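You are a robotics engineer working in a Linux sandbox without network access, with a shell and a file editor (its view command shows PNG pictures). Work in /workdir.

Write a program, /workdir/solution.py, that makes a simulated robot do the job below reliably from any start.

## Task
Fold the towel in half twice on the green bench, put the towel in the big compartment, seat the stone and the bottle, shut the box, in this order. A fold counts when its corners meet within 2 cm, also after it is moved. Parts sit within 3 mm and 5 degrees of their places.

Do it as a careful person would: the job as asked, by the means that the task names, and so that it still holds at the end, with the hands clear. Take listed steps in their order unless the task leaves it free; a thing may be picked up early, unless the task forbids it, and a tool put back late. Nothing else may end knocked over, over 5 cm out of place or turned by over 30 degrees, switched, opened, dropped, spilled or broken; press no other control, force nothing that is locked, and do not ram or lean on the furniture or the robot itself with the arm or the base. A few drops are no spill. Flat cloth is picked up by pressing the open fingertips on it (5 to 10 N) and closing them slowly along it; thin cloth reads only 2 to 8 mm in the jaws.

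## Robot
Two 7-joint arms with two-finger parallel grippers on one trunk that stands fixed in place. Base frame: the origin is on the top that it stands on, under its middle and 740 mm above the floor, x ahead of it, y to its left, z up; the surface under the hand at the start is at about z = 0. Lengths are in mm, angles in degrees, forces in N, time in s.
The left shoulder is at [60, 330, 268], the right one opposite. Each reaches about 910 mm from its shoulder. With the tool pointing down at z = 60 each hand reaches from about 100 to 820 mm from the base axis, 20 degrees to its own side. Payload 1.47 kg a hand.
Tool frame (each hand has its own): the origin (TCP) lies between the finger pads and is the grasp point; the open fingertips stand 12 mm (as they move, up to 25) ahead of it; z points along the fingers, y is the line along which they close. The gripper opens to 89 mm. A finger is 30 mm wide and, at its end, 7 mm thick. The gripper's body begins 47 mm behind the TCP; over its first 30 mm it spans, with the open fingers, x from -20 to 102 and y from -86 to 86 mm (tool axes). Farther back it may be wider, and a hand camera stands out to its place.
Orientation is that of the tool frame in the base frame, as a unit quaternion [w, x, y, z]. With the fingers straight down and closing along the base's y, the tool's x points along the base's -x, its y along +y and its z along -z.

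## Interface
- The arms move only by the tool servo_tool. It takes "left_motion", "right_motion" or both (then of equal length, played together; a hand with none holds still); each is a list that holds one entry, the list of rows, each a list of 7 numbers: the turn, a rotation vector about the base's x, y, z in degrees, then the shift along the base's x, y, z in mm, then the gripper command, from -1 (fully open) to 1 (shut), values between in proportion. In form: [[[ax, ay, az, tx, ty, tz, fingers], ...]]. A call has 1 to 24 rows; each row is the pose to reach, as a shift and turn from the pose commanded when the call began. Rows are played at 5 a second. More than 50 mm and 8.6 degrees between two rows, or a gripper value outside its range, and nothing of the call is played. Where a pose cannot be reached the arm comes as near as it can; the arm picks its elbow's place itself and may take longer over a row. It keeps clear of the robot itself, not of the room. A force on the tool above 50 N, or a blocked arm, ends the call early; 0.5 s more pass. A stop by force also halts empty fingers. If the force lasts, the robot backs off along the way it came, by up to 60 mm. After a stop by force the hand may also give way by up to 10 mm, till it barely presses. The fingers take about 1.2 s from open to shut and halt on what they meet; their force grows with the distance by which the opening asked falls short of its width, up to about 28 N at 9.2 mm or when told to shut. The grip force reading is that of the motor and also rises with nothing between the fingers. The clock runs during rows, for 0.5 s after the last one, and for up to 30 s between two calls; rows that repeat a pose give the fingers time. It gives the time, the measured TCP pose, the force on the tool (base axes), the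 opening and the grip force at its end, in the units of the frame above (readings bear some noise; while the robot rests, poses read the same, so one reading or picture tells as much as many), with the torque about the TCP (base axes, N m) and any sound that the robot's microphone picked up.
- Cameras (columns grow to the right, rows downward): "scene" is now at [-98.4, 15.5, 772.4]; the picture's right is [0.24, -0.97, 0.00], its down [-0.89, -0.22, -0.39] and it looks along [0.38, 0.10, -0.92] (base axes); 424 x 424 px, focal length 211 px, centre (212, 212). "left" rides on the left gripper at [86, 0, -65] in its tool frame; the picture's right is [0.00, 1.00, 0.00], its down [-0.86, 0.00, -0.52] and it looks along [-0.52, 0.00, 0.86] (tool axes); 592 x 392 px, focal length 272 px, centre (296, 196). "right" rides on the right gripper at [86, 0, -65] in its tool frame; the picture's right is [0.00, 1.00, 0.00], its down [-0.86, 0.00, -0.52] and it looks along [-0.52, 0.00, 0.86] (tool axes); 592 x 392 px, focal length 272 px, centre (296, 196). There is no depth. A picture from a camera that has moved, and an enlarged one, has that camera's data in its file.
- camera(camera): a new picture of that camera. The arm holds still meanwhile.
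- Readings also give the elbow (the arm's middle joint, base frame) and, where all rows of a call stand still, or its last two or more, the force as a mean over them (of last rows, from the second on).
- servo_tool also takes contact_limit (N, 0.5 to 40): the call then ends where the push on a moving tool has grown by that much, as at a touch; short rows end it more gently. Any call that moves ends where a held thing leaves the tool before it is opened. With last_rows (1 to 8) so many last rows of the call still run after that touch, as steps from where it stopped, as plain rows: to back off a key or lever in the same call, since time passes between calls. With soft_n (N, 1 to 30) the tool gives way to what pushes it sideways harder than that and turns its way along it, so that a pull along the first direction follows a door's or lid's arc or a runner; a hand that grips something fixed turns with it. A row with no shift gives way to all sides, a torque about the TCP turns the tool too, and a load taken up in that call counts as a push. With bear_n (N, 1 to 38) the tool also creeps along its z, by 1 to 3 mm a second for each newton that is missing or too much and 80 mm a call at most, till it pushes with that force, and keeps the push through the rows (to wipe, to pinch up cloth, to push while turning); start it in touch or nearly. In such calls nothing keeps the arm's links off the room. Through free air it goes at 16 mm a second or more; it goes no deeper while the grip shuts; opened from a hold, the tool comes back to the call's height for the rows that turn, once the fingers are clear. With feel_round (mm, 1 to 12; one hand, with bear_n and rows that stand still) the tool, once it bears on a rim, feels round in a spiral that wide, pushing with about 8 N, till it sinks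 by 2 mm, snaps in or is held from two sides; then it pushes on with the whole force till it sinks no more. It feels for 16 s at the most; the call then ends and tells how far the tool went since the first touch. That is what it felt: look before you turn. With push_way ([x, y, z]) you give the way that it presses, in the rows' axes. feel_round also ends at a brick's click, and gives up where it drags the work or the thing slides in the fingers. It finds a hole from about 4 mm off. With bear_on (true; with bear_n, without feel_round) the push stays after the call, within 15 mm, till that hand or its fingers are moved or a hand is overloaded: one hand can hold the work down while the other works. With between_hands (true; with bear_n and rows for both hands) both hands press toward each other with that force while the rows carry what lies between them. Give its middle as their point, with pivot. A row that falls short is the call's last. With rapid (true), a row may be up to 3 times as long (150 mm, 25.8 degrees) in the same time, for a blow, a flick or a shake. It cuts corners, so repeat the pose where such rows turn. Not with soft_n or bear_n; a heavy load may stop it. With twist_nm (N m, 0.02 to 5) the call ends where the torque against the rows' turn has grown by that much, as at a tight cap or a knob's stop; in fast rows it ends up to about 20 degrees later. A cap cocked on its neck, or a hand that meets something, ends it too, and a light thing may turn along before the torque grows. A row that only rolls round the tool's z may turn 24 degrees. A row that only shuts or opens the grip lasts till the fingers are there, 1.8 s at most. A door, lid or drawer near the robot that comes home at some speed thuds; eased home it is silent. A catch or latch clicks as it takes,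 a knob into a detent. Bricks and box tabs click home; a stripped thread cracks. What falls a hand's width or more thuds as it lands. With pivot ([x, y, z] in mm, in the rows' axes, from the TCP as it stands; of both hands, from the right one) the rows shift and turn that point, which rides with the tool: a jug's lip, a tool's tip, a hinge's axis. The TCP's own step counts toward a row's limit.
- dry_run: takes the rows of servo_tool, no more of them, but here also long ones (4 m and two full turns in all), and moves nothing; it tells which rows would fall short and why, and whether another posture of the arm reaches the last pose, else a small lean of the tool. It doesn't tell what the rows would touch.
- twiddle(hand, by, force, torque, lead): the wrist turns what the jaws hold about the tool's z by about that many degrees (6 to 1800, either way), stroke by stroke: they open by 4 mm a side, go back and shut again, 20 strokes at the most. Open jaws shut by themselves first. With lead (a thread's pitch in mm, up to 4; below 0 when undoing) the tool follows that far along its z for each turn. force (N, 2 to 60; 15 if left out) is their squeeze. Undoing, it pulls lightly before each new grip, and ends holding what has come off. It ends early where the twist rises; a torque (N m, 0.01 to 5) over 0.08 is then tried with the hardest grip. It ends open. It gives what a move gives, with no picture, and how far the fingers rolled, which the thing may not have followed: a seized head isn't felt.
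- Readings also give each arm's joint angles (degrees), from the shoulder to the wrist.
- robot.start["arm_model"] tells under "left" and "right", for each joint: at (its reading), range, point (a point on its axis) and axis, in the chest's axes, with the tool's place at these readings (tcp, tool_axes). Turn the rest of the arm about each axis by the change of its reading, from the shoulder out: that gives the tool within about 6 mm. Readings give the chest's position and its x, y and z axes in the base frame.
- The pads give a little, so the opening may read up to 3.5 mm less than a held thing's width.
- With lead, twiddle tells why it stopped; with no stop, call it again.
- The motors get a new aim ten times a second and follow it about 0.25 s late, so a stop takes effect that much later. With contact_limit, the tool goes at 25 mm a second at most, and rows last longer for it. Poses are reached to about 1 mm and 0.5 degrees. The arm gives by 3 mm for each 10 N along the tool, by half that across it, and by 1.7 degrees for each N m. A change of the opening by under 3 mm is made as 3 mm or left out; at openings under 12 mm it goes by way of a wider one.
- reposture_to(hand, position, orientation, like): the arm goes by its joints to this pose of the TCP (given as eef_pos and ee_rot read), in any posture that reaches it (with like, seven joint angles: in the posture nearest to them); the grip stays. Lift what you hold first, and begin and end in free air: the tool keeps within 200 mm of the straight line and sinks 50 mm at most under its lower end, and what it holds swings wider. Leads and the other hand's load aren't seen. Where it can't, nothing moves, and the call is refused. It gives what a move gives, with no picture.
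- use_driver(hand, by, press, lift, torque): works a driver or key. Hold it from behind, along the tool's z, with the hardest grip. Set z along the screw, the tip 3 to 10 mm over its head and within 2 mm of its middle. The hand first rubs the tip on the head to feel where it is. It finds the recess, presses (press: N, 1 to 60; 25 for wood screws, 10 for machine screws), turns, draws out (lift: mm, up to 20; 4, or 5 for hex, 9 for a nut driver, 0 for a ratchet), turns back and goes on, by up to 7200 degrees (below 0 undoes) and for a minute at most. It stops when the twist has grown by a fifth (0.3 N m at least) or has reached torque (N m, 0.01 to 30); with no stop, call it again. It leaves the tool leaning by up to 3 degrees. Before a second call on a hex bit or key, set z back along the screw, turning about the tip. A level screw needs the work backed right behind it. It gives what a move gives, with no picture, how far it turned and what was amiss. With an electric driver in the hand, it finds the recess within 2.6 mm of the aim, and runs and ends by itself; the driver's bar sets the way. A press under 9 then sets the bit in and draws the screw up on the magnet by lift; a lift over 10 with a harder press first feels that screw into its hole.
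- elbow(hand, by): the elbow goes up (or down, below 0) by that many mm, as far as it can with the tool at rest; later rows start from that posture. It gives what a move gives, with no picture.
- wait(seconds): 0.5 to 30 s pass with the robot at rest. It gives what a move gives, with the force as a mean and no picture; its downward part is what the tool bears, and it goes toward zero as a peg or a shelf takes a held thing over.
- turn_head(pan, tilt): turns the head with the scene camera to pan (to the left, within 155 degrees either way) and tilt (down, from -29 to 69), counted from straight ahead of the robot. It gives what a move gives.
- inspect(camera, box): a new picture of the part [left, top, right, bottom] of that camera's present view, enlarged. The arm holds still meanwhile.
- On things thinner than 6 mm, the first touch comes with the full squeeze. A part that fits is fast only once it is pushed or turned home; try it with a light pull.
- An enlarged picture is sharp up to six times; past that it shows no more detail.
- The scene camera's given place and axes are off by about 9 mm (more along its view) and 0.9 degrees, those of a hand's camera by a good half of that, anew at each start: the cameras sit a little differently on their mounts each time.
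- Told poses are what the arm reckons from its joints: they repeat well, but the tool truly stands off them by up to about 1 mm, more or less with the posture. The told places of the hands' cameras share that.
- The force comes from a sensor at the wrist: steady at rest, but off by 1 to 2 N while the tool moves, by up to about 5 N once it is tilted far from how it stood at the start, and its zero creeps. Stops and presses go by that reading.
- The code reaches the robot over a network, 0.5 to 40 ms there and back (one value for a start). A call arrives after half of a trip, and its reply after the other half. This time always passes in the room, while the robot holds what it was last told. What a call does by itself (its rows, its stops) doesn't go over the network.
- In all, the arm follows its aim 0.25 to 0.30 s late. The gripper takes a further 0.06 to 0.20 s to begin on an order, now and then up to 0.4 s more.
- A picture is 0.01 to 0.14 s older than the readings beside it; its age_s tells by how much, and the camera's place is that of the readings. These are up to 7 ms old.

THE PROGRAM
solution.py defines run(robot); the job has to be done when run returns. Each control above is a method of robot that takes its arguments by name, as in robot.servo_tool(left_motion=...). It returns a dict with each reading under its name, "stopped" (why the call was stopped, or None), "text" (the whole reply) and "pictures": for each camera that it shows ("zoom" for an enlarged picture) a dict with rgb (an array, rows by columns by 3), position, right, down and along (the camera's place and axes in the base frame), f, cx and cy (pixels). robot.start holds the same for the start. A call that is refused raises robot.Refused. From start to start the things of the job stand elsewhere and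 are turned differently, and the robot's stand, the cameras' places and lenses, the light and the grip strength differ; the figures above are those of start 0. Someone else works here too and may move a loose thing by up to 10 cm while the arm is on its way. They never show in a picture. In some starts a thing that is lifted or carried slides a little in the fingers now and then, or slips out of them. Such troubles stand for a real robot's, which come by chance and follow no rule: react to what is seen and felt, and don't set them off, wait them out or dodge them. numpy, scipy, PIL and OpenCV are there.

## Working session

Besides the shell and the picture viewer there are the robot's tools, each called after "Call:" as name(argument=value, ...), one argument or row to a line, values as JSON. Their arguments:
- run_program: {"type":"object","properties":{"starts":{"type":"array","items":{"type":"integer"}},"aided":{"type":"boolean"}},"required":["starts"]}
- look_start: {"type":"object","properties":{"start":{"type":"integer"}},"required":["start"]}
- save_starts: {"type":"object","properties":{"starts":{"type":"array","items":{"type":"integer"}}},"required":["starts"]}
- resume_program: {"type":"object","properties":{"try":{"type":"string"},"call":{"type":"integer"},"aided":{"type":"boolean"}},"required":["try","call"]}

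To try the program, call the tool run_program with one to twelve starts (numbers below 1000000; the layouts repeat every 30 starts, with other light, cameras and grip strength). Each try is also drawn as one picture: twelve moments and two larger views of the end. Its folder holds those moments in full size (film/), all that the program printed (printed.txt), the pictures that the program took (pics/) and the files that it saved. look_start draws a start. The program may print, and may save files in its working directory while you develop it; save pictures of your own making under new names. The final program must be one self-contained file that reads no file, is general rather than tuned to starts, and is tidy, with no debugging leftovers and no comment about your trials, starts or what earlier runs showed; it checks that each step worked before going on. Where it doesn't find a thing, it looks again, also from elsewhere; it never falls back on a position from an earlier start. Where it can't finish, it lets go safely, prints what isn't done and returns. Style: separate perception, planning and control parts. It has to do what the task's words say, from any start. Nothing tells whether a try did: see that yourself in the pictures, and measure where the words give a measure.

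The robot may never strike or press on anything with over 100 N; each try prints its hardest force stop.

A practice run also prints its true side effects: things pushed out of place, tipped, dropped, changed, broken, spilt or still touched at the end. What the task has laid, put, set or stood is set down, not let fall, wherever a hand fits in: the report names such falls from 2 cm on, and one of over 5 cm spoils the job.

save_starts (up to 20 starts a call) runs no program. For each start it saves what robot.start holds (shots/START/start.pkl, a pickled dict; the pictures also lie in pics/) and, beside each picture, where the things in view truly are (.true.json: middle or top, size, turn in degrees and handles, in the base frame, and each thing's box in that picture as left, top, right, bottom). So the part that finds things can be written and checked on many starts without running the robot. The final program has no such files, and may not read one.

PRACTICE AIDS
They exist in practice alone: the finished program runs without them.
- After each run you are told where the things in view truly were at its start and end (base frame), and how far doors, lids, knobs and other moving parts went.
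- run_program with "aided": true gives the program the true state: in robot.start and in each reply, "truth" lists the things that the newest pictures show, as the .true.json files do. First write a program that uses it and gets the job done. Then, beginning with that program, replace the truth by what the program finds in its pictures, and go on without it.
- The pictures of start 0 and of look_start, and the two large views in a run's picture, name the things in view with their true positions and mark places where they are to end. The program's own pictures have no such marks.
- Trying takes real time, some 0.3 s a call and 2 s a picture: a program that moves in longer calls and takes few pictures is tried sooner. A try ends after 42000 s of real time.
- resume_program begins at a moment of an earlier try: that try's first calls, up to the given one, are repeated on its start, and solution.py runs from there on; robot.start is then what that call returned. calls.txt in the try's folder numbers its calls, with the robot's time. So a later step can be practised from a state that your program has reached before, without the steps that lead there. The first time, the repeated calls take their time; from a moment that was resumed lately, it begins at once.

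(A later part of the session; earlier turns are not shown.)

Call:
run_program(
  starts=[0,1,2,5],
  aided=true,
)

```text
start 0: the program ran to its end; ended at 64 s after 48 calls; force stops 0; side effects: none; picture: runs/092_start0/film.png
truly, at the start (base frame, mm): towel middle [200.0, 112.0, 16.0], its own corners [[180.0, 106.0, 1.0], [164.0, 37.0, 12.0], [151.0, 84.0, 24.0], [236.0, 231.0, 1.0]], 26% lying open; green bench top [274.0, 112.0, 0.0], turned -90.0 degrees; big compartment top [255.0, -162.0, 6.0], turned -37.0 degrees; cleaning kit box middle [273.0, -138.0, 31.0], turned -37.0 degrees; oilstone middle [38.0, 120.0, 13.0], turned 157.0 degrees; dropper bottle middle [71.0, 542.0, 23.0], turned 163.0 degrees; kit box lid middle [284.0, 424.0, 20.0], turned -29.0 degrees
truly, at the end (base frame, mm): towel middle [200.0, 112.0, 16.0], its own corners [[180.0, 106.0, 1.0], [164.0, 37.0, 12.0], [151.0, 84.0, 24.0], [236.0, 231.0, 1.0]], 26% lying open; green bench top [274.0, 112.0, 0.0], turned -90.0 degrees; big compartment top [255.0, -162.0, 6.0], turned -37.0 degrees; cleaning kit box middle [273.0, -138.0, 31.0], turned -37.0 degrees; oilstone middle [38.0, 120.0, 13.0], turned 157.0 degrees; kit box lid middle [284.0, 424.0, 20.0], turned -29.0 degrees
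41 [156, 0, 421, 270] (392, 592, 3) 43 [209, 60, 368, 222] (392, 592, 3) 46 [185, 100, 438, 346] (392, 592, 3) 48 [236, 155, 387, 302] (392, 592, 3)

start 1: the program ran to its end; ended at 60 s after 45 calls; force stops 0; side effects: none; picture: runs/092_start1/film.png
truly, at the start (base frame, mm): towel middle [238.0, -217.0, 16.0], its own corners [[220.0, -220.0, 1.0], [170.0, -253.0, 15.0], [188.0, -258.0, 22.0], [314.0, -128.0, 1.0]], 28% lying open; green bench top [283.0, -219.0, 0.0], turned -91.0 degrees; cleaning kit box middle [173.0, -586.0, 31.0], turned -38.0 degrees; oilstone middle [55.0, -127.0, 13.0], turned 38.0 degrees; kit box lid middle [391.0, 21.0, 20.0], turned 170.0 degrees
truly, at the end (base frame, mm): towel middle [238.0, -217.0, 16.0], its own corners [[220.0, -220.0, 1.0], [170.0, -253.0, 15.0], [188.0, -258.0, 22.0], [314.0, -128.0, 1.0]], 28% lying open; green bench top [283.0, -219.0, 0.0], turned -91.0 degrees; big compartment top [154.0, -611.0, 6.0], turned -38.0 degrees; cleaning kit box middle [173.0, -586.0, 31.0], turned -38.0 degrees; oilstone middle [55.0, -127.0, 13.0], turned 38.0 degrees; dropper bottle middle [93.0, -24.0, 23.0], turned -137.0 degrees; kit box lid middle [391.0, 21.0, 20.0], turned 170.0 degrees
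38 [160, 0, 422, 263] (392, 592, 3) 40 [213, 55, 370, 215] (392, 592, 3) 43 [168, 97, 416, 339] (392, 592, 3) 45 [217, 151, 367, 296] (392, 592, 3)

start 2: the program ran to its end; ended at 82 s after 53 calls; force stops 0; side effects: none; picture: runs/092_start2/film.png
truly, at the start (base frame, mm): towel middle [263.0, -210.0, 16.0], its own corners [[285.0, -199.0, 1.0], [306.0, -176.0, 23.0], [284.0, -136.0, 14.0], [218.0, -295.0, 1.0]], 28% lying open; green bench top [126.0, -187.0, 0.0], turned 89.0 degrees; big compartment top [328.0, 191.0, 6.0], turned 164.0 degrees; cleaning kit box middle [320.0, 162.0, 31.0], turned 164.0 degrees; oilstone middle [425.0, -170.0, 13.0], turned -143.0 degrees; dropper bottle middle [346.0, -352.0, 23.0], turned -98.0 degrees; kit box lid middle [41.0, -532.0, 20.0], turned 89.0 degrees
truly, at the end (base frame, mm): towel middle [263.0, -210.0, 16.0], its own corners [[285.0, -199.0, 1.0], [306.0, -176.0, 23.0], [284.0, -136.0, 14.0], [218.0, -295.0, 1.0]], 28% lying open; green bench top [126.0, -187.0, 0.0], turned 89.0 degrees; big compartment top [328.0, 191.0, 6.0], turned 164.0 degrees; cleaning kit box middle [320.0, 162.0, 31.0], turned 164.0 degrees; oilstone middle [425.0, -170.0, 13.0], turned -143.0 degrees; dropper bottle middle [346.0, -352.0, 23.0], turned -98.0 degrees; kit box lid middle [41.0, -532.0, 20.0], turned 89.0 degrees
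46 [159, 0, 425, 271] (392, 592, 3) 48 [213, 60, 373, 222] (392, 592, 3) 51 [100, 73, 358, 327] (392, 592, 3) 53 [152, 130, 306, 282] (392, 592, 3)

start 5: the program ran to its end; ended at 73 s after 49 calls; force stops 0; side effects: none; picture: runs/092_start5/film.png
truly, at the start (base frame, mm): towel middle [252.0, 42.0, 18.0], its own corners [[270.0, 50.0, 1.0], [282.0, 113.0, 26.0], [289.0, 98.0, 42.0], [212.0, -70.0, 1.0]], 26% lying open; green bench top [150.0, 38.0, 0.0], turned 96.0 degrees; big compartment top [295.0, 355.0, 6.0], turned -2.0 degrees; cleaning kit box middle [296.0, 386.0, 31.0], turned -2.0 degrees; oilstone middle [411.0, -6.0, 13.0], turned 30.0 degrees; dropper bottle middle [412.0, -352.0, 23.0], turned 126.0 degrees; kit box lid middle [335.0, -181.0, 20.0], turned 96.0 degrees
truly, at the end (base frame, mm): towel middle [252.0, 42.0, 18.0], its own corners [[270.0, 50.0, 1.0], [282.0, 113.0, 26.0], [289.0, 98.0, 42.0], [212.0, -70.0, 1.0]], 26% lying open; green bench top [150.0, 38.0, 0.0], turned 96.0 degrees; big compartment top [295.0, 355.0, 6.0], turned -2.0 degrees; cleaning kit box middle [296.0, 386.0, 31.0], turned -2.0 degrees; oilstone middle [411.0, -6.0, 13.0], turned 30.0 degrees; dropper bottle middle [412.0, -352.0, 23.0], turned 126.0 degrees; kit box lid middle [335.0, -181.0, 20.0], turned 96.0 degrees
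42 [156, 0, 419, 259] (392, 592, 3) 44 [209, 50, 367, 212] (392, 592, 3) 47 [186, 90, 437, 334] (392, 592, 3) 49 [236, 145, 387, 291] (392, 592, 3)
```

```bash
cd /workdir/dev && cat > st1.py <<'E'
from views import *
import time
def grain(v,g,z,s1=1.0,s2=3.0):
    im=g.show(v,v._g,z); return im
def prep(v,px):
    L=np.log(v.rgb[...,0]+0.6*v.rgb[...,1]+8)
    d=cv2.GaussianBlur(L,(0,0),0.7/px)-cv2.GaussianBlur(L,(0,0),2.0/px)
    v._g=d/np.sqrt(cv2.GaussianBlur(d*d,(0,0),2/px)+1e-6)
def sweep(a,b,g,zs,win=4.):
    c=[cv2.GaussianBlur(g.show(a,a._g,z)*g.show(b,b._g,z),(0,0),win/g.cell) for z in zs]
    c=np.array(c); return zs[c.argmax(0)],c.max(0)
if __name__=='__main__':
  ims=[]
  for r,ns in (('0',(41,46,43,48)),('1',(38,43,40,45)),('2',(46,51,48,53)),('5',(42,47,44,49))):
    for k in (0,2):
        a,b=[load(f'/workdir/runs/092_start{r}/v{n:03d}.pkl') for n in ns[k:k+2]]
        c=np.array(a.truth['towel']['centre']); g=Grid(c[:2],140,0.8)
        for v in (a,b): prep(v,v.pixel_size(c))
        t=time.time(); H,C=sweep(a,b,g,np.arange(-10,50,1.)); print(r,a.pixel_size(c),time.time()-t,np.median(C))
        if k==0: ims.append(np.clip(g.show(a,a.rgb,1.5)*1.2,0,255).astype(np.uint8))
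        ims.append(cv2.applyColorMap(((H+10)*4.25).astype(np.uint8),cv2.COLORMAP_TURBO)[...,::-1])
        if k==2: ims.append(np.dstack([np.clip(g.show(a,a._g,1.5)*60+128,0,255).astype(np.uint8)]*3))
  save(ims,4)
E
python3 st1.py
```

```text
0 1.0541235144906593 1.3304271697998047 0.26574564
0 0.6325387174873267 0.895392656326294 0.3155736
1 1.0369440630562938 0.8134806156158447 0.32306617
1 0.6307982322836484 0.8659217357635498 0.39045018
2 1.0469687947342634 0.8251633644104004 0.33788046
2 0.6258704117753667 0.8167159557342529 0.43000945
5 1.0072947438786493 0.8716847896575928 0.3464318
5 0.6301895269868845 0.8654167652130127 0.39202878
```

View /workdir/dev/m.png

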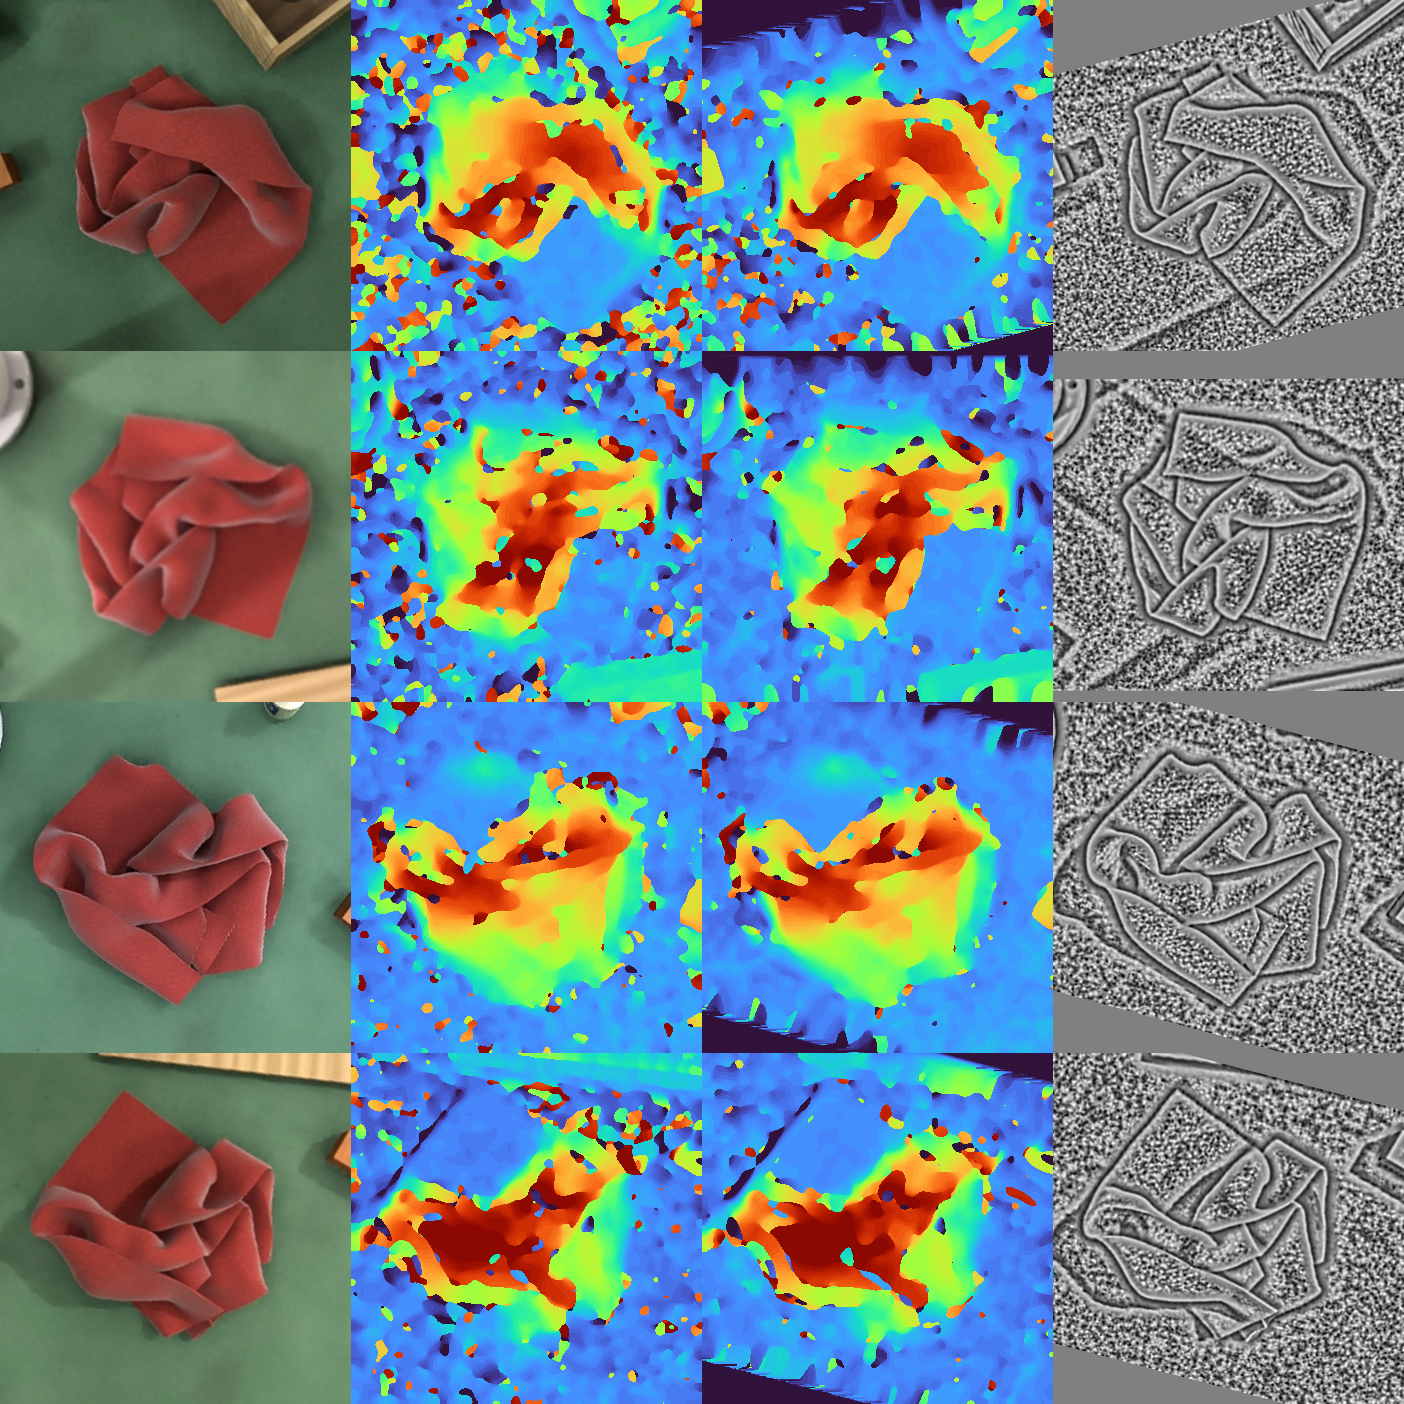

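```bash
cd /workdir/dev && cat > st2.py <<'E'
from views import *
import time
def grain(view, point, k=5.0, s=0.6):
    px = view.pixel_size(point)
    rgb = view.rgb.astype(np.uint8)
    d = (view.rgb - cv2.medianBlur(rgb, 2 * int(k / 2 / px + 1) + 1)) @ np.float32([1, 1, 0.3])
    d = cv2.GaussianBlur(d, (0, 0), s / px)
    return d / np.sqrt(cv2.GaussianBlur(d * d, (0, 0), 1.5 / px) + 0.05)
def relief(views, grid, top=50., win=3., step=1., **k):
    zs = np.arange(-6., top, step); c = at_height(grid.points.mean((0, 1)), 0.)
    gs = [grain(v, c, **k) for v in views]
    m = np.array([np.prod([grid.show(v, g, z) for v, g in zip(views, gs)], axis=0) for z in zs])
    bench = np.all([grid.show(v, v.material('bench'), 0.) > .99 for v in views], axis=0)
    sector = (heading(grid.points - c[:2]) // 45).astype(int); rows = []
    for s in range(-4, 4):
        sel = bench & (sector == s)
        if sel.sum() > 500:
            p = m[:int(12 / step) + 1, sel].mean(1); w = (p - 0.6 * p.max()).clip(0); rows.append((*(grid.points[sel].mean(0) - c[:2]), 1, w @ zs[:len(p)] / w.sum()))
    rows = np.array(rows); co = np.linalg.lstsq(rows[:, :3], rows[:, 3], rcond=None)[0]; print('plane', co * [100, 100, 1], (rows[:, 3] - rows[:, :3] @ co).std())
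    m = np.array([cv2.GaussianBlur(x, (0, 0), win / grid.cell) + 0.7 * cv2.GaussianBlur(x, (0, 0), 2 * win / grid.cell) for x in m])
    m = ndimage.gaussian_filter1d(m, 0.8, axis=0)
    i = m[1:-1].argmax(0)[None] + 1; a, b, cc = (np.take_along_axis(m, i + d, 0)[0] for d in (-1, 0, 1))
    H = zs[i[0]] + step * np.clip(0.5 * (a - cc) / np.minimum(a - 2 * b + cc, -1e-6), -1, 1)
    return ndimage.median_filter(H - (grid.points - c[:2]) @ co[:2] - co[2], 5), b
def col(H, lo=-3, hi=17): return cv2.applyColorMap((np.clip((H - lo) / (hi - lo), 0, 1) * 255).astype(np.uint8), cv2.COLORMAP_TURBO)[..., ::-1]
if __name__=='__main__':
  ims=[]
  for r,ns in (('0',(41,46,43,48)),('1',(38,43,40,45)),('2',(46,51,48,53)),('5',(42,47,44,49))):
    vs=[load(f'/workdir/runs/092_start{r}/v{n:03d}.pkl') for n in ns[:2]]
    c=np.array(vs[0].truth['towel']['centre']); g=Grid(c[:2],150,1.0); k=np.array(vs[0].truth['towel']['own_corners'][3]); p=k[:2]+45*unit((c-k)[:2]); sel=norm(g.points-p)<18
    for kw in (dict(),dict(k=8.,s=.6),dict(k=8.,s=.9),dict(k=12.,s=.8)):
        H,C=relief(vs,g,**kw); print(r,kw,H[sel].mean().round(2),H[sel].std().round(2),C[sel].mean().round(2)); ims.append(col(H,-3,37))
  save(ims,4)
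E
python3 st2.py | paste - -
```

```text
plane [0.5  0.06 0.2 ] 0.42887289360673087	0 {} 1.81 0.37 0.56
plane [0.27 0.12 0.16] 0.2724537364409813	0 {'k': 8.0, 's': 0.6} 1.84 0.34 0.54
plane [ 0.2   0.14 -0.  ] 0.28688914983327757	0 {'k': 8.0, 's': 0.9} 2.47 3.31 0.57
plane [0.26 0.07 0.05] 0.2879740487355266	0 {'k': 12.0, 's': 0.8} 2.39 3.44 0.64
plane [-0.36  0.23  0.04] 0.6478173354510578	1 {} 3.25 5.07 0.41
plane [-0.27  0.31  0.15] 0.7083505808945957	1 {'k': 8.0, 's': 0.6} 2.79 4.37 0.45
plane [-0.21  0.3   0.2 ] 0.6646422690957544	1 {'k': 8.0, 's': 0.9} 2.31 3.71 0.53
plane [-0.01  0.33  0.2 ] 0.532667191334911	1 {'k': 12.0, 's': 0.8} 1.93 1.92 0.56
plane [0.8  0.61 1.06] 0.1720821775399944	2 {} 11.5 14.25 0.43
plane [0.82 0.6  1.13] 0.14910733931194473	2 {'k': 8.0, 's': 0.6} 10.06 13.81 0.44
plane [0.77 0.59 1.21] 0.19614649475445972	2 {'k': 8.0, 's': 0.9} 8.27 13.4 0.53
plane [0.73 0.64 1.11] 0.2019178358678982	2 {'k': 12.0, 's': 0.8} 10.46 14.7 0.52
plane [ 0.45  0.15 -0.02] 0.8526765129661358	5 {} -0.11 0.48 0.66
plane [ 0.4  -0.06  0.02] 0.8943906628683314	5 {'k': 8.0, 's': 0.6} -0.33 0.53 0.69
plane [ 0.4  -0.16  0.08] 0.928290744360022	5 {'k': 8.0, 's': 0.9} -0.29 0.72 0.74
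plane [ 0.32 -0.24  0.07] 0.875301956896405	5 {'k': 12.0, 's': 0.8} -0.36 0.74 0.8
```

View /workdir/dev/m.png

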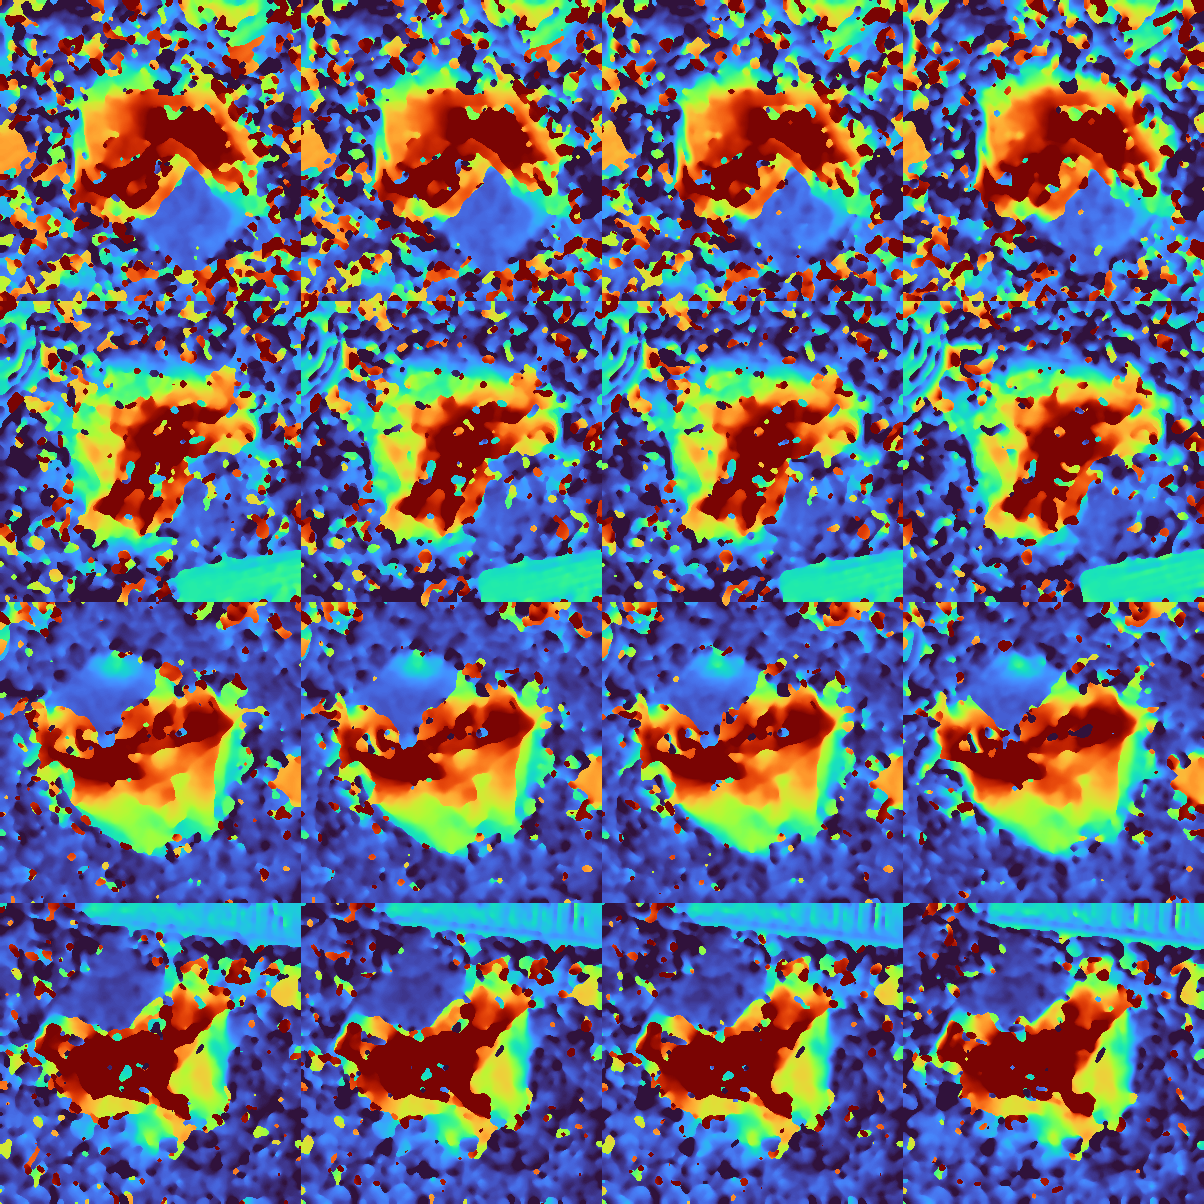

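```bash
cd /workdir/dev && cat > st3.py <<'E'
from views import *
def prep(v,px,ch):
    L=np.log(v.rgb@np.float32(ch)+8)
    d=cv2.GaussianBlur(L,(0,0),0.7/px)-cv2.GaussianBlur(L,(0,0),2.5/px)
    return d/np.sqrt(cv2.GaussianBlur(d*d,(0,0),2/px)+1e-6)
for r,ns in (('0',(43,48)),('5',(44,49)),('5',(42,47))):
    vs=[load(f'/workdir/runs/092_start{r}/v{n:03d}.pkl') for n in ns]
    c=np.array(vs[0].truth['towel']['centre']); k=np.array(vs[0].truth['towel']['own_corners'][3]); b=vs[1].pose.point-vs[0].pose.point; print(r,b,vs[0].pose.point,vs[0].d['mount'],vs[0].middle,vs[1].middle,vs[0].focal,vs[1].focal)
    gs=[prep(v,v.pixel_size(c),[1,.6,0]) for v in vs]; u=unit((c-k)[:2])
    for p in [k[:2]+45*u, k[:2]+70*u,k[:2]+55*left_of(u),k[:2]-55*left_of(u)]+[c[:2]+130*direction(a) for a in range(0,360,60)]:
        g=Grid(p,20,0.25); A,B=[g.show(v,x,0.) for v,x in zip(vs,gs)]
        R=cv2.matchTemplate(B,A[12:-12,12:-12],cv2.TM_CCOEFF_NORMED); w=(R-0.7*R.max()).clip(0); d=(np.array(ndimage.center_of_mass(w))[::-1]-12)*.25
        print(p-c[:2], 'z',round(-d@unit(b[:2])*vs[0].pose.point[2]/norm(b),2),'across',round(d@left_of(unit(b[:2])),2),'r',round(R.max(),2))
E
python3 st3.py 2>&1 | grep -v -i warn
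```

```text
0 [ -0.14 140.21  -0.89] [217.04 104.29 437.21] [ 4.71 -5.04  2.54  0.2  -0.03 -0.2 ] [313.6 328.6] [254.2 108.8] 657.4 724.5
[22.97 75.93] z 1.43 across 0.25 r 0.8
[15.73 52.  ] z 1.11 across 0.08 r 0.39
[ 88.64 103.07] z 1.59 across 0.32 r 0.36
[-16.64 134.93] z -7.38 across -1.52 r 0.2
[130.   0.] z 0.52 across 0.2 r 0.61
[ 65.   112.58] z 2.01 across 0.22 r 0.47
[-65.   112.58] z -1.13 across 0.67 r 0.45
[-130.    0.] z 3.93 across -1.17 r 0.49
[ -65.   -112.58] z 0.32 across 0.12 r 0.28
[  65.   -112.58] z -3.61 across -1.18 r 0.38
5 [-70.5 121.1  -0.5] [260.82  14.72 442.23] [ 3.4   1.23 -2.07  0.13  0.15  0.37] [314.9 352.8] [253.9 136.4] 657.4 729.5
[-24.86 -69.62] z 0.57 across 0.07 r 0.86
[-16.46 -46.08] z 0.93 across 0.58 r 0.81
[-91.8 -93.5] z -0.49 across -0.18 r 0.57
[  11.8 -130.5] z 4.46 across 0.61 r 0.7
[130.   0.] z -0.69 across 0.39 r 0.67
[ 65.   112.58] z 0.17 across 0.42 r 0.56
[-65.   112.58] z 5.42 across 0.09 r 0.34
[-130.    0.] z 0.39 across 0.16 r 0.6
[ -65.   -112.58] z -0.24 across -0.4 r 0.66
[  65.   -112.58] z -0.64 across 0.1 r 0.35
5 [-70.4  121.08  -0.48] [260.72  14.74 442.22] [ 3.31  1.19 -2.06  0.09  0.17  0.34] [308.4 296.1] [270.6 169.8] 411.2 436.5
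[-24.86 -69.62] z -0.26 across -0.1 r 0.75
[-16.46 -46.08] z -0.56 across 0.59 r 0.74
[-91.8 -93.5] z -1.88 across -0.12 r 0.41
[  11.8 -130.5] z 5.33 across -0.05 r 0.9
[130.   0.] z -0.36 across 0.47 r 0.58
[ 65.   112.58] z -0.54 across 0.36 r 0.54
[-65.   112.58] z 0.72 across -0.04 r 0.37
[-130.    0.] z -1.48 across 0.11 r 0.54
[ -65.   -112.58] z -1.88 across -0.09 r 0.59
[  65.   -112.58] z 3.04 across 0.6 r 0.66
```

```bash
cd /workdir && for s in 1 4 0; do grep -A9 -E "kind='halve'" runs/080_start$s/log.txt | cut -c1-210; echo; done; cat runs/068_start19/printed.txt | cut -c1-200; cat dev/e9.py | tail -22 | cut -c1-220
```

```text
[183 468s] COURSE Stroke(kind='halve', offsets=(100.0, -100.0), width=300.0, length=300.0) (Jaw(hand='right', side=1, lean=0.0), Jaw(hand='left', side=-1, lean=0.0)) 36.77 [[263.0, -113.0, 110.0], [445.0, -60.0
[194 504s] bitten [(2.3, 21.8), (2.3, 21.6)]
[197 510s] span 195.81
[200 514s] resting [(array([146.9, -47.5]), np.float64(0.36)), (array([449. , -46.3]), np.float64(0.53))]
[200 514s] TOWEL aim open 0.57 top 100.0 [[2, -147, 1], [8, 150, 16], [107, 158, 93], [84, -119, 84]] dist [120, 125, 278, 288, 297, 335]
[203 518s] LANDED [166.6 156.2] [np.float64(3.7), np.float64(-6.4)]
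[211 531s] TOWEL seen halve open 0.5 top 21.0 [[-5, -146, 1], [11, 150, 14], [5, 141, 6], [20, -136, 3]] dist [13, 27, 277, 286, 287, 297]
[213 533s] CLOSEUP halve [167.9 -27.4  90.2]
[218 543s] CLOSEUP halve [427.9 -26.4  90.2]
[218 543s] folded? [ 6.8 12.5] 0.97

[99 217s] COURSE Stroke(kind='halve', offsets=(100.0, -100.0), width=300.0, length=300.0) (Jaw(hand='left', side=1, lean=16.0), Jaw(hand='right', side=-1, lean=0.0)) 49.24 [[394.0, -112.0, -102.0], [233.0, -81.
[111 245s] bitten [(2.9, 3.8), (2.9, 6.7)]
[113 250s] span None
[116 264s] resting [(array([ 454. , -126.6]), np.float64(1.0)), (array([194.4,  31. ]), np.float64(0.94))]
[116 264s] TOWEL aim open 0.56 top 99.0 [[73, -102, 78], [1, -152, 3], [1, 153, 1], [113, 154, 78]] dist [115, 136, 259, 276, 304, 334]
[119 268s] LANDED [150.3 158.9] [np.float64(-2.8), np.float64(-1.7)]
[127 282s] TOWEL seen halve open 0.48 top 31.0 [[29, -151, 4], [-1, -152, 3], [0, 150, 1], [1, 109, 3]] dist [30, 41, 261, 262, 302, 302]
[129 283s] CLOSEUP halve [ 424.9 -132.4 -121.3]
[131 286s] CLOSEUP halve [ 202.7    2.6 -121.3]
[131 286s] folded? [ 3.  14.7] 0.94

[274 720s] COURSE Stroke(kind='halve', offsets=(100.0, -100.0), width=300.0, length=300.0) (Jaw(hand='right', side=-1, lean=0.0), Jaw(hand='left', side=-1, lean=0.0)) 75.76 [[378.0, 74.0, 110.0], [500.0, 246.0,
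[285 759s] bitten [(2.9, 28.2), (2.4, 27.8)]
[287 765s] span None
[298 791s] TOWEL seen spread open 0.92 top 21.0 [[248, 160, 11], [-16, 110, 1], [-18, -160, 1], [236, -114, 1]] dist [258, 269, 270, 274, 336, 416]
[298 791s] COURSE Stroke(kind='spread', offsets=(100.0, -100.0), width=300.0, length=325.0) (Jaw(hand='right', side=-1, lean=0.0), Jaw(hand='left', side=-1, lean=0.0)) 54.52 [[390.0, 125.0, 169.0], [429.0, 321.
[309 821s] bitten [(2.4, 26.1), (2.9, 27.8)]
[312 828s] span 205.48

{'squeegee': 7}
200.09289331237156 (Jaw(hand='left', side=1, lean=0.0), Jaw(hand='right', side=-1, lean=16.0))
TOWEL aim open 0.55 top 113.0 [[4, 146, 6], [136, 139, 113], [108, -154, 91], [4, -149, 8]] dist [133, 170, 295, 295, 329, 333]
TOWEL aim open 0.56 top 114.0 [[4, 146, 6], [136, 140, 114], [109, -154, 91], [4, -149, 8]] dist [133, 170, 295, 296, 329, 334]
TOWEL landed open 0.51 top 40.0 [[1, 146, 6], [36, 152, 40], [19, -147, 15], [5, -150, 8]] dist [16, 49, 294, 296, 301, 305]
TOWEL open open 0.51 top 18.0 [[0, 147, 4], [1, 151, 7], [9, -149, 5], [2, -149, 3]] dist [5, 7, 296, 297, 300, 300]
TOWEL released open 0.51 top 18.0 [[-33, 147, 4], [-33, 151, 7], [-27, -148, 4], [-32, -149, 2]] dist [5, 5, 295, 296, 299, 299]
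calls 35 ['right']
    f._bite(course, approach); hs = f.hands; f._glide(course.carry[1:], 32.0, settle=2); span = f._stretch(FULL_SPAN + 14) - 2; print(span, course.stance)
    lay = [widened(s, span) for s in course.lay]; f._glide(lay[:-1], 24.0, settle=1)
    landing, st = f._aim_at_edge(course); tw('aim', st)
    def S(along, z, tilt=0.): return widened(np.array([np.r_[placed(st, along, o), z, tilt] for o in HALVE.offsets]), span)
    def play(states, ws=None, **o): arms.play({h: [f._poses(s, max(w, 3.))[h] for s, w in zip(states, [3.] * len(states) if ws is None else ws)] for h in hs}, None if ws is None else dict.fromkeys(hs, ws), **o)
    def both(tag):
        for h in hs: snap(place, h, None, tag)
        tw(tag, st)
    L = V.get('land', 34.); both('aim')
    f._glide([S(L + 20, 40.), S(L, V.get('z', 7.))], 20., settle=1); both('landed')
    ws = np.linspace(0, 60., 4)[1:]; play([S(L - w / 2, V.get('z', 7.)) for w in ws], ws); tw('open', st)
    if V.get('squeegee'):
        play([S(L - 30 - d, V['squeegee'], -8.) for d in np.linspace(0, L + 5, 6)], [60.] * 6)
    arms.move(f._poses(S(L - 30, 70.), 60.), step=20.); both('released')
    for a, h in V.get('wipes', []):
        def P(w, z): return S(a - w / 2 - 3.5, z, -np.degrees(np.arctan2(h, w + 7)))
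        arms.grip(dict.fromkeys(hs, 14.)); arms.move(f._poses(P(14., 60.), 14.)); arms.move(f._poses(P(14., 16.), 14.), step=20., settle=1); arms.move(f._poses(P(14., 6.), 14.), step=6., contact_limit=5.)
        ws = np.r_[[14.] * 3, np.linspace(14, 88, 11)[1:], 88]; play([P(w, 6.) for w in ws], ws, bear_n=V.get('sF', 3.))
        arms.move(f._poses(P(88., 70.), 88.), step=20.); both('wiped')
    f.let_go(88.)
    place.find_towel(placed(st, 70.)[:2]); keep(place, HALVE, st); print('calls', _S['calls'], [h for h in HANDS if np.abs(arms.joints(h) - resting_posture(h)).max() > 3])
  except Exception: print(traceback.format_exc()[-300:])
```

```bash
cd /workdir && cp -r src src_v2 && cat > src/d_towel.py <<'E'


# ======================================================================================
# Perception: the towel
# ======================================================================================

def blurred(image, width):
    return cv2.GaussianBlur(image, (0, 0), float(width))


def grain_of(view, point):
    """The fine pattern that a view shows on things as far away as `point`, with the same contrast all over."""
    pixel = view.pixel_size(point)
    shade = np.log(view.rgb @ np.float32([1.0, 0.6, 0.0]) + 8)
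    grain = blurred(shade, 0.7 / pixel) - blurred(shade, 2.5 / pixel)
    return grain / np.sqrt(blurred(grain ** 2, 2.0 / pixel) + 1e-6)


class Relief:
    """The height of what lies on a part of the bench: that at which the grain of several views agrees."""

    LEVELS = np.arange(-6.0, 56.0)

    def __init__(self, views, grid):
        self.grid = grid
        grains = [grain_of(view, at_height(grid.points.mean((0, 1)), 0.0)) for view in views]
        shown = ([grid.show(view, grain, level) for view, grain in zip(views, grains)] for level in self.LEVELS)
        accord = np.array([np.mean([a * b for a, b in itertools.combinations(sheets, 2)], axis=0) for sheets in shown])
        bare = np.all([grid.show(view, view.material("bench"), 0.0) > 0.99 for view in views], axis=0)
        near, wide = (np.array([blurred(sheet, width / grid.cell) for sheet in accord]) for width in (3.0, 7.0))
        smooth = ndimage.gaussian_filter1d(near + ndimage.maximum_filter1d(wide, 5, axis=0), 0.8, axis=0)
        peak = smooth[1:-1].argmax(0) + 1
        below, best, above = (np.take_along_axis(smooth, peak[None] + step, 0)[0] for step in (-1, 0, 1))
        heights = self.LEVELS[peak] + np.clip((above - below) / np.maximum(4 * best - 2 * below - 2 * above, 1e-6), -1, 1)
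        self.heights = ndimage.median_filter(heights, 5) - self._ground(accord, ndimage.binary_erosion(bare, iterations=6))

    def _ground(self, accord, bare):
        """The plane on which the bare bench seems to lie."""
        offsets = self.grid.points - self.grid.points.mean((0, 1))
        terms, sectors = at_height(offsets / 300, 1.0), heading(offsets) // 30
        patches = [patch for patch in (bare & (sectors == sector) for sector in range(-6, 6)) if patch.sum() > 300]
        profiles = [accord[:13, patch].mean(1) for patch in patches]
        levels = [np.average(self.LEVELS[:13], weights=(profile - 0.6 * profile.max()).clip(1e-9)) for profile in profiles]
        rows = np.reshape([terms[patch].mean(0) for patch in patches], (-1, 3))
        return terms @ least_squares(lambda plane: np.r_[rows @ plane - levels, 0.2 * plane], np.zeros(3), loss="soft_l1", f_scale=0.4).x

    def at(self, points):
        return self.grid.read(self.heights, points)


def crossing(first, second):
    """Where the straight lines through two runs of points meet."""
    (a, u), (b, v) = ((points.mean(0), np.linalg.svd(points - points.mean(0))[2][0]) for points in (first, second))
    return a + u * np.linalg.lstsq(np.stack([u, -v], 1), b - a, rcond=None)[0][0]


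@dataclass
class Corner:
    """A corner of the towel's outline; `merit` is near 1 if it is shaped like one of the cloth's own, lying flat."""
    index: int
    point: np.ndarray
    inward: float
    merit: float


class Towel:
    """The towel as some views show it from above. Its outline runs anticlockwise with a point every millimetre."""

    def __init__(self, views, bench):
        self.views = views
        grid = Grid(bench.centre, np.ptp(bench.corners(), axis=0) / 2, 1.25)
        bare, cover = (np.any([grid.show(view, view.material(name), 1.5) > 0.5 for view in views], axis=0) for name in ("bench", "towel"))
        cover = ndimage.binary_opening(cover & ~bare & (bench.distance(grid.points) < -8), iterations=2)
        contours = cv2.findContours(ndimage.binary_dilation(cover).astype(np.uint8), cv2.RETR_EXTERNAL, cv2.CHAIN_APPROX_NONE)[0]
        self.area = max(map(cv2.contourArea, contours), default=0.0) * grid.cell ** 2
        if self.area < 3000:
            raise Trouble("the towel is not in view")
        points = ndimage.gaussian_filter1d(grid.place(max(contours, key=cv2.contourArea)[::-1, 0]), 1.5, axis=0, mode="wrap")
        lengths = np.r_[0, np.cumsum(norm(np.diff(points, axis=0)))]
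        self.outline = np.stack([np.interp(np.arange(0, lengths[-1]), lengths, values) for values in points.T], -1)
        self.prism = bounding_rect(self.outline, 50.0)
        self.free = grid.read(bare, self.outline - 4 * direction(self.inward(np.arange(len(self.outline)), 4))) > 0.5

    @cached_property
    def relief(self):
        low, high = self.outline.min(0), self.outline.max(0)
        return Relief(self.views[:3], Grid((low + high) / 2, (high - low) / 2 + 40, 1.1))

    def at(self, index):
        return self.outline[np.asarray(index, int) % len(self.outline)]

    def inward(self, index, reach=15):
        return heading(left_of(self.at(index + reach) - self.at(index - reach)))

    def depth_inside(self, point):
        return cv2.pointPolygonTest(self.outline.astype(np.float32), tuple(map(float, point[:2])), True)

    def thinness(self, frame):
        """Near 1 if the cloth round a frame is a single layer on the bench."""
        patch = Rect(frame[:2], frame[2], (22.0, 26.0)).lattice(4)
        return 1 / (1 + (max(np.percentile(self.relief.at(patch), 60) - 2.5, 0.0) / 3.5) ** 2)

    def bend(self, index, reach):
        return wrap(self.inward(index + reach // 2 + 2, reach // 2) - self.inward(index - reach // 2 - 2, reach // 2))

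    def straight_run(self, index, way):
        """How far the outline runs straight from a corner on, forwards (way 1) or backwards (-1)."""
        for length in range(20, 320, 5):
            points = self.at(index + way * np.arange(5, length))
            if np.abs((points - points[0]) @ left_of(unit(points[-1] - points[0]))).max() > 1.5 + length / 50:
                break
        return length - 5

    def smooth_run(self, index, way):
        """How far the outline runs from a corner on before it has a kink, as where an edge dives under a fold."""
        lengths = np.arange(25, 320)
        return int(lengths[(np.abs(self.bend(index + way * lengths, 10)) > 33) | (lengths == 319)][0])

    @cached_property
    def corners(self):
        bends = self.bend(np.arange(len(self.outline)), 16)
        corners = []
        for index in np.flatnonzero((bends > 45) & (bends == ndimage.maximum_filter1d(bends, 31, mode="wrap"))):
            runs = [self.straight_run(index, way) for way in (-1, 1)]
            legs = [self.at(index + way * np.arange(5, min(run, 45))) for way, run in zip((-1, 1), runs)]
            point, ways = crossing(*legs), [unit(leg[-1] - leg[0]) for leg in legs]
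            angle = np.degrees(np.arccos(ways[0] @ ways[1]))
            faults = [(angle - 90) / (14 if angle > 90 else 40), max(norm(point - self.at(index)) - 3, 0) / 6,
                      *(max(1 - run / 50, 0) for run in runs), 3 * (1 - self.free.take(index + np.arange(-30, 31), mode="wrap").mean())]
            corners.append(Corner(index, point, heading(sum(ways)), 1 / (1 + np.square(faults).sum())))
        return sorted(corners, key=lambda corner: -corner.merit)

    def corner_near(self, point, inward, reach):
        """The corner that lies near a point and opens about that way, or None."""
        return next((corner for corner in self.corners if corner.merit > 0.1
                     and norm(corner.point - point) < reach and abs(wrap(corner.inward - inward)) < 30), None)

    def seen_from(self, frame):
        return Rect(frame[:2], frame[2], (0, 0)).inward(self.outline)

    def edge_ahead(self, frame, lane):
        """How far ahead of a frame the cloth begins, within `lane` to either side; negative if the frame lies on it."""
        ahead, aside = self.seen_from(frame).T
        facing = np.abs(wrap(self.inward(np.arange(len(ahead)), 6) - frame[2])) < 50
        chosen = self.free & facing & (np.abs(aside) < lane)
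        if chosen.sum() < 8:
            raise Trouble("an edge of the towel is not where it should be")
        return np.median(ahead[chosen])

    def square_corner(self, guess):
        """The frame at which two edges would meet; like the `guess`, it faces into the cloth between them."""
        ahead = [self.edge_ahead(placed(placed(guess, 0.0, 0.0, 45 * side), 0.0, -40.0 * side), 25.0) for side in (1, -1)]
        return placed(guess, (ahead[0] + ahead[1]) / np.sqrt(2), (ahead[0] - ahead[1]) / np.sqrt(2))

    def is_seen_by(self, view):
        """Whether a later view still shows the outline where it was."""
        shift = 8 * direction(self.inward(np.arange(len(self.outline))))
        inner, outer = (view.project(at_height(self.outline + side * shift, 1.5)) for side in (1, -1))
        towel, bench = view.material("towel"), view.material("bench")
        right, wrong = view.sample(towel, inner) * view.sample(bench, outer), view.sample(bench, inner)
        return right @ self.free + 10 > 0.7 * wrong @ self.free
E
cat > src/g_strokes.py <<'E'


# ======================================================================================
# Planning: handling the towel
#
# Every step with the towel is a stroke. To spread, halve or stow it, the jaws bite an edge,
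# lift the towel till it hangs, take it to a station and lay it down there. The second fold,
# the flip, is made where the towel lies. A shift slides it over the bench under pressed
# fingertips. The frame of a bite faces from the edge into the cloth. A jaw's state is its
# frame, then its height and its tilt.
# ======================================================================================

BITE_DEPTH, CORNER_ROOM, LEAST_SPAN = 15.0, 50.0, 88.0
FULL_SPAN = TOWEL_SIDE - 2 * CORNER_ROOM
HALF_SIDE = TOWEL_SIDE / 2
SPANS = (LEAST_SPAN, 145.0, FULL_SPAN)
BERTH = {"stone": 50.0, "bottle": 80.0, "lid": 12.0}
TILTS = (0.0, 20.0, -20.0, 40.0, -40.0)


@dataclass(frozen=True)
class Jaw:
    """A hand at the towel's edge, with its camera to the left (side 1) or right (-1) and its wrist leaning that way."""
    hand: str
    side: int
    lean: float = 0.0

    def pose(self, state, opening=3.0):
        axes = tool_axes(state[..., 2] - 90 * self.side, -self.lean, self.side * state[..., 4])
        tips = at_height(state[..., :2], state[..., 3] + 15 * np.sin(np.radians(abs(self.lean))))
        return Pose(tips - tip_length(opening) * axes[..., 2], axes)


@dataclass(frozen=True)
class Rub:
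    """How the fingertips go from a `first` to a `last` opening while they press on the cloth.

    The jaw goes ahead by the part `drift` of that change, and its rear finger stands lower by `heel`.
    `trim` is a tilt that makes up for how the hand is off level.
    """
    first: float
    last: float
    drift: float
    heel: float
    force: float
    trim: float = 0.0

    @property
    def openings(self):
        return np.r_[[self.first] * 3, np.linspace(self.first, self.last, 11), self.last]

    def state(self, frames, opening, height=4.0):
        tilt = self.trim + np.degrees(np.arctan2(self.heel, max(opening + 7, 15)))
        return np.array([(*frame, height, tilt) for frame in placed(frames, self.drift * abs(opening - self.first))])


BITES = {"spread": Rub(42.0, 0.0, 0.2, 1.2, 8.0), "halve": Rub(46.0, 0.0, 0.2, 1.2, 8.0),
         "flip": Rub(55.0, 0.0, 0.35, 2.0, 8.0), "stow": Rub(70.0, 0.0, 0.35, 3.0, 8.0), "shift": Rub(88.0, 88.0, 0.0, 0.0, 8.0)}
WIPE = Rub(14.0, 88.0, 0.5, 5.0, 4.0)


@dataclass(frozen=True)
class Stroke:
    """`kind` is "spread", "halve", "flip", "stow" or "shift"; the jaws hold at `offsets` to the left of the station."""
    kind: str
    offsets: tuple
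    width: float
    length: float = TOWEL_SIDE

    @property
    def span(self):
        return self.offsets[0] - self.offsets[-1]

    @property
    def side(self):
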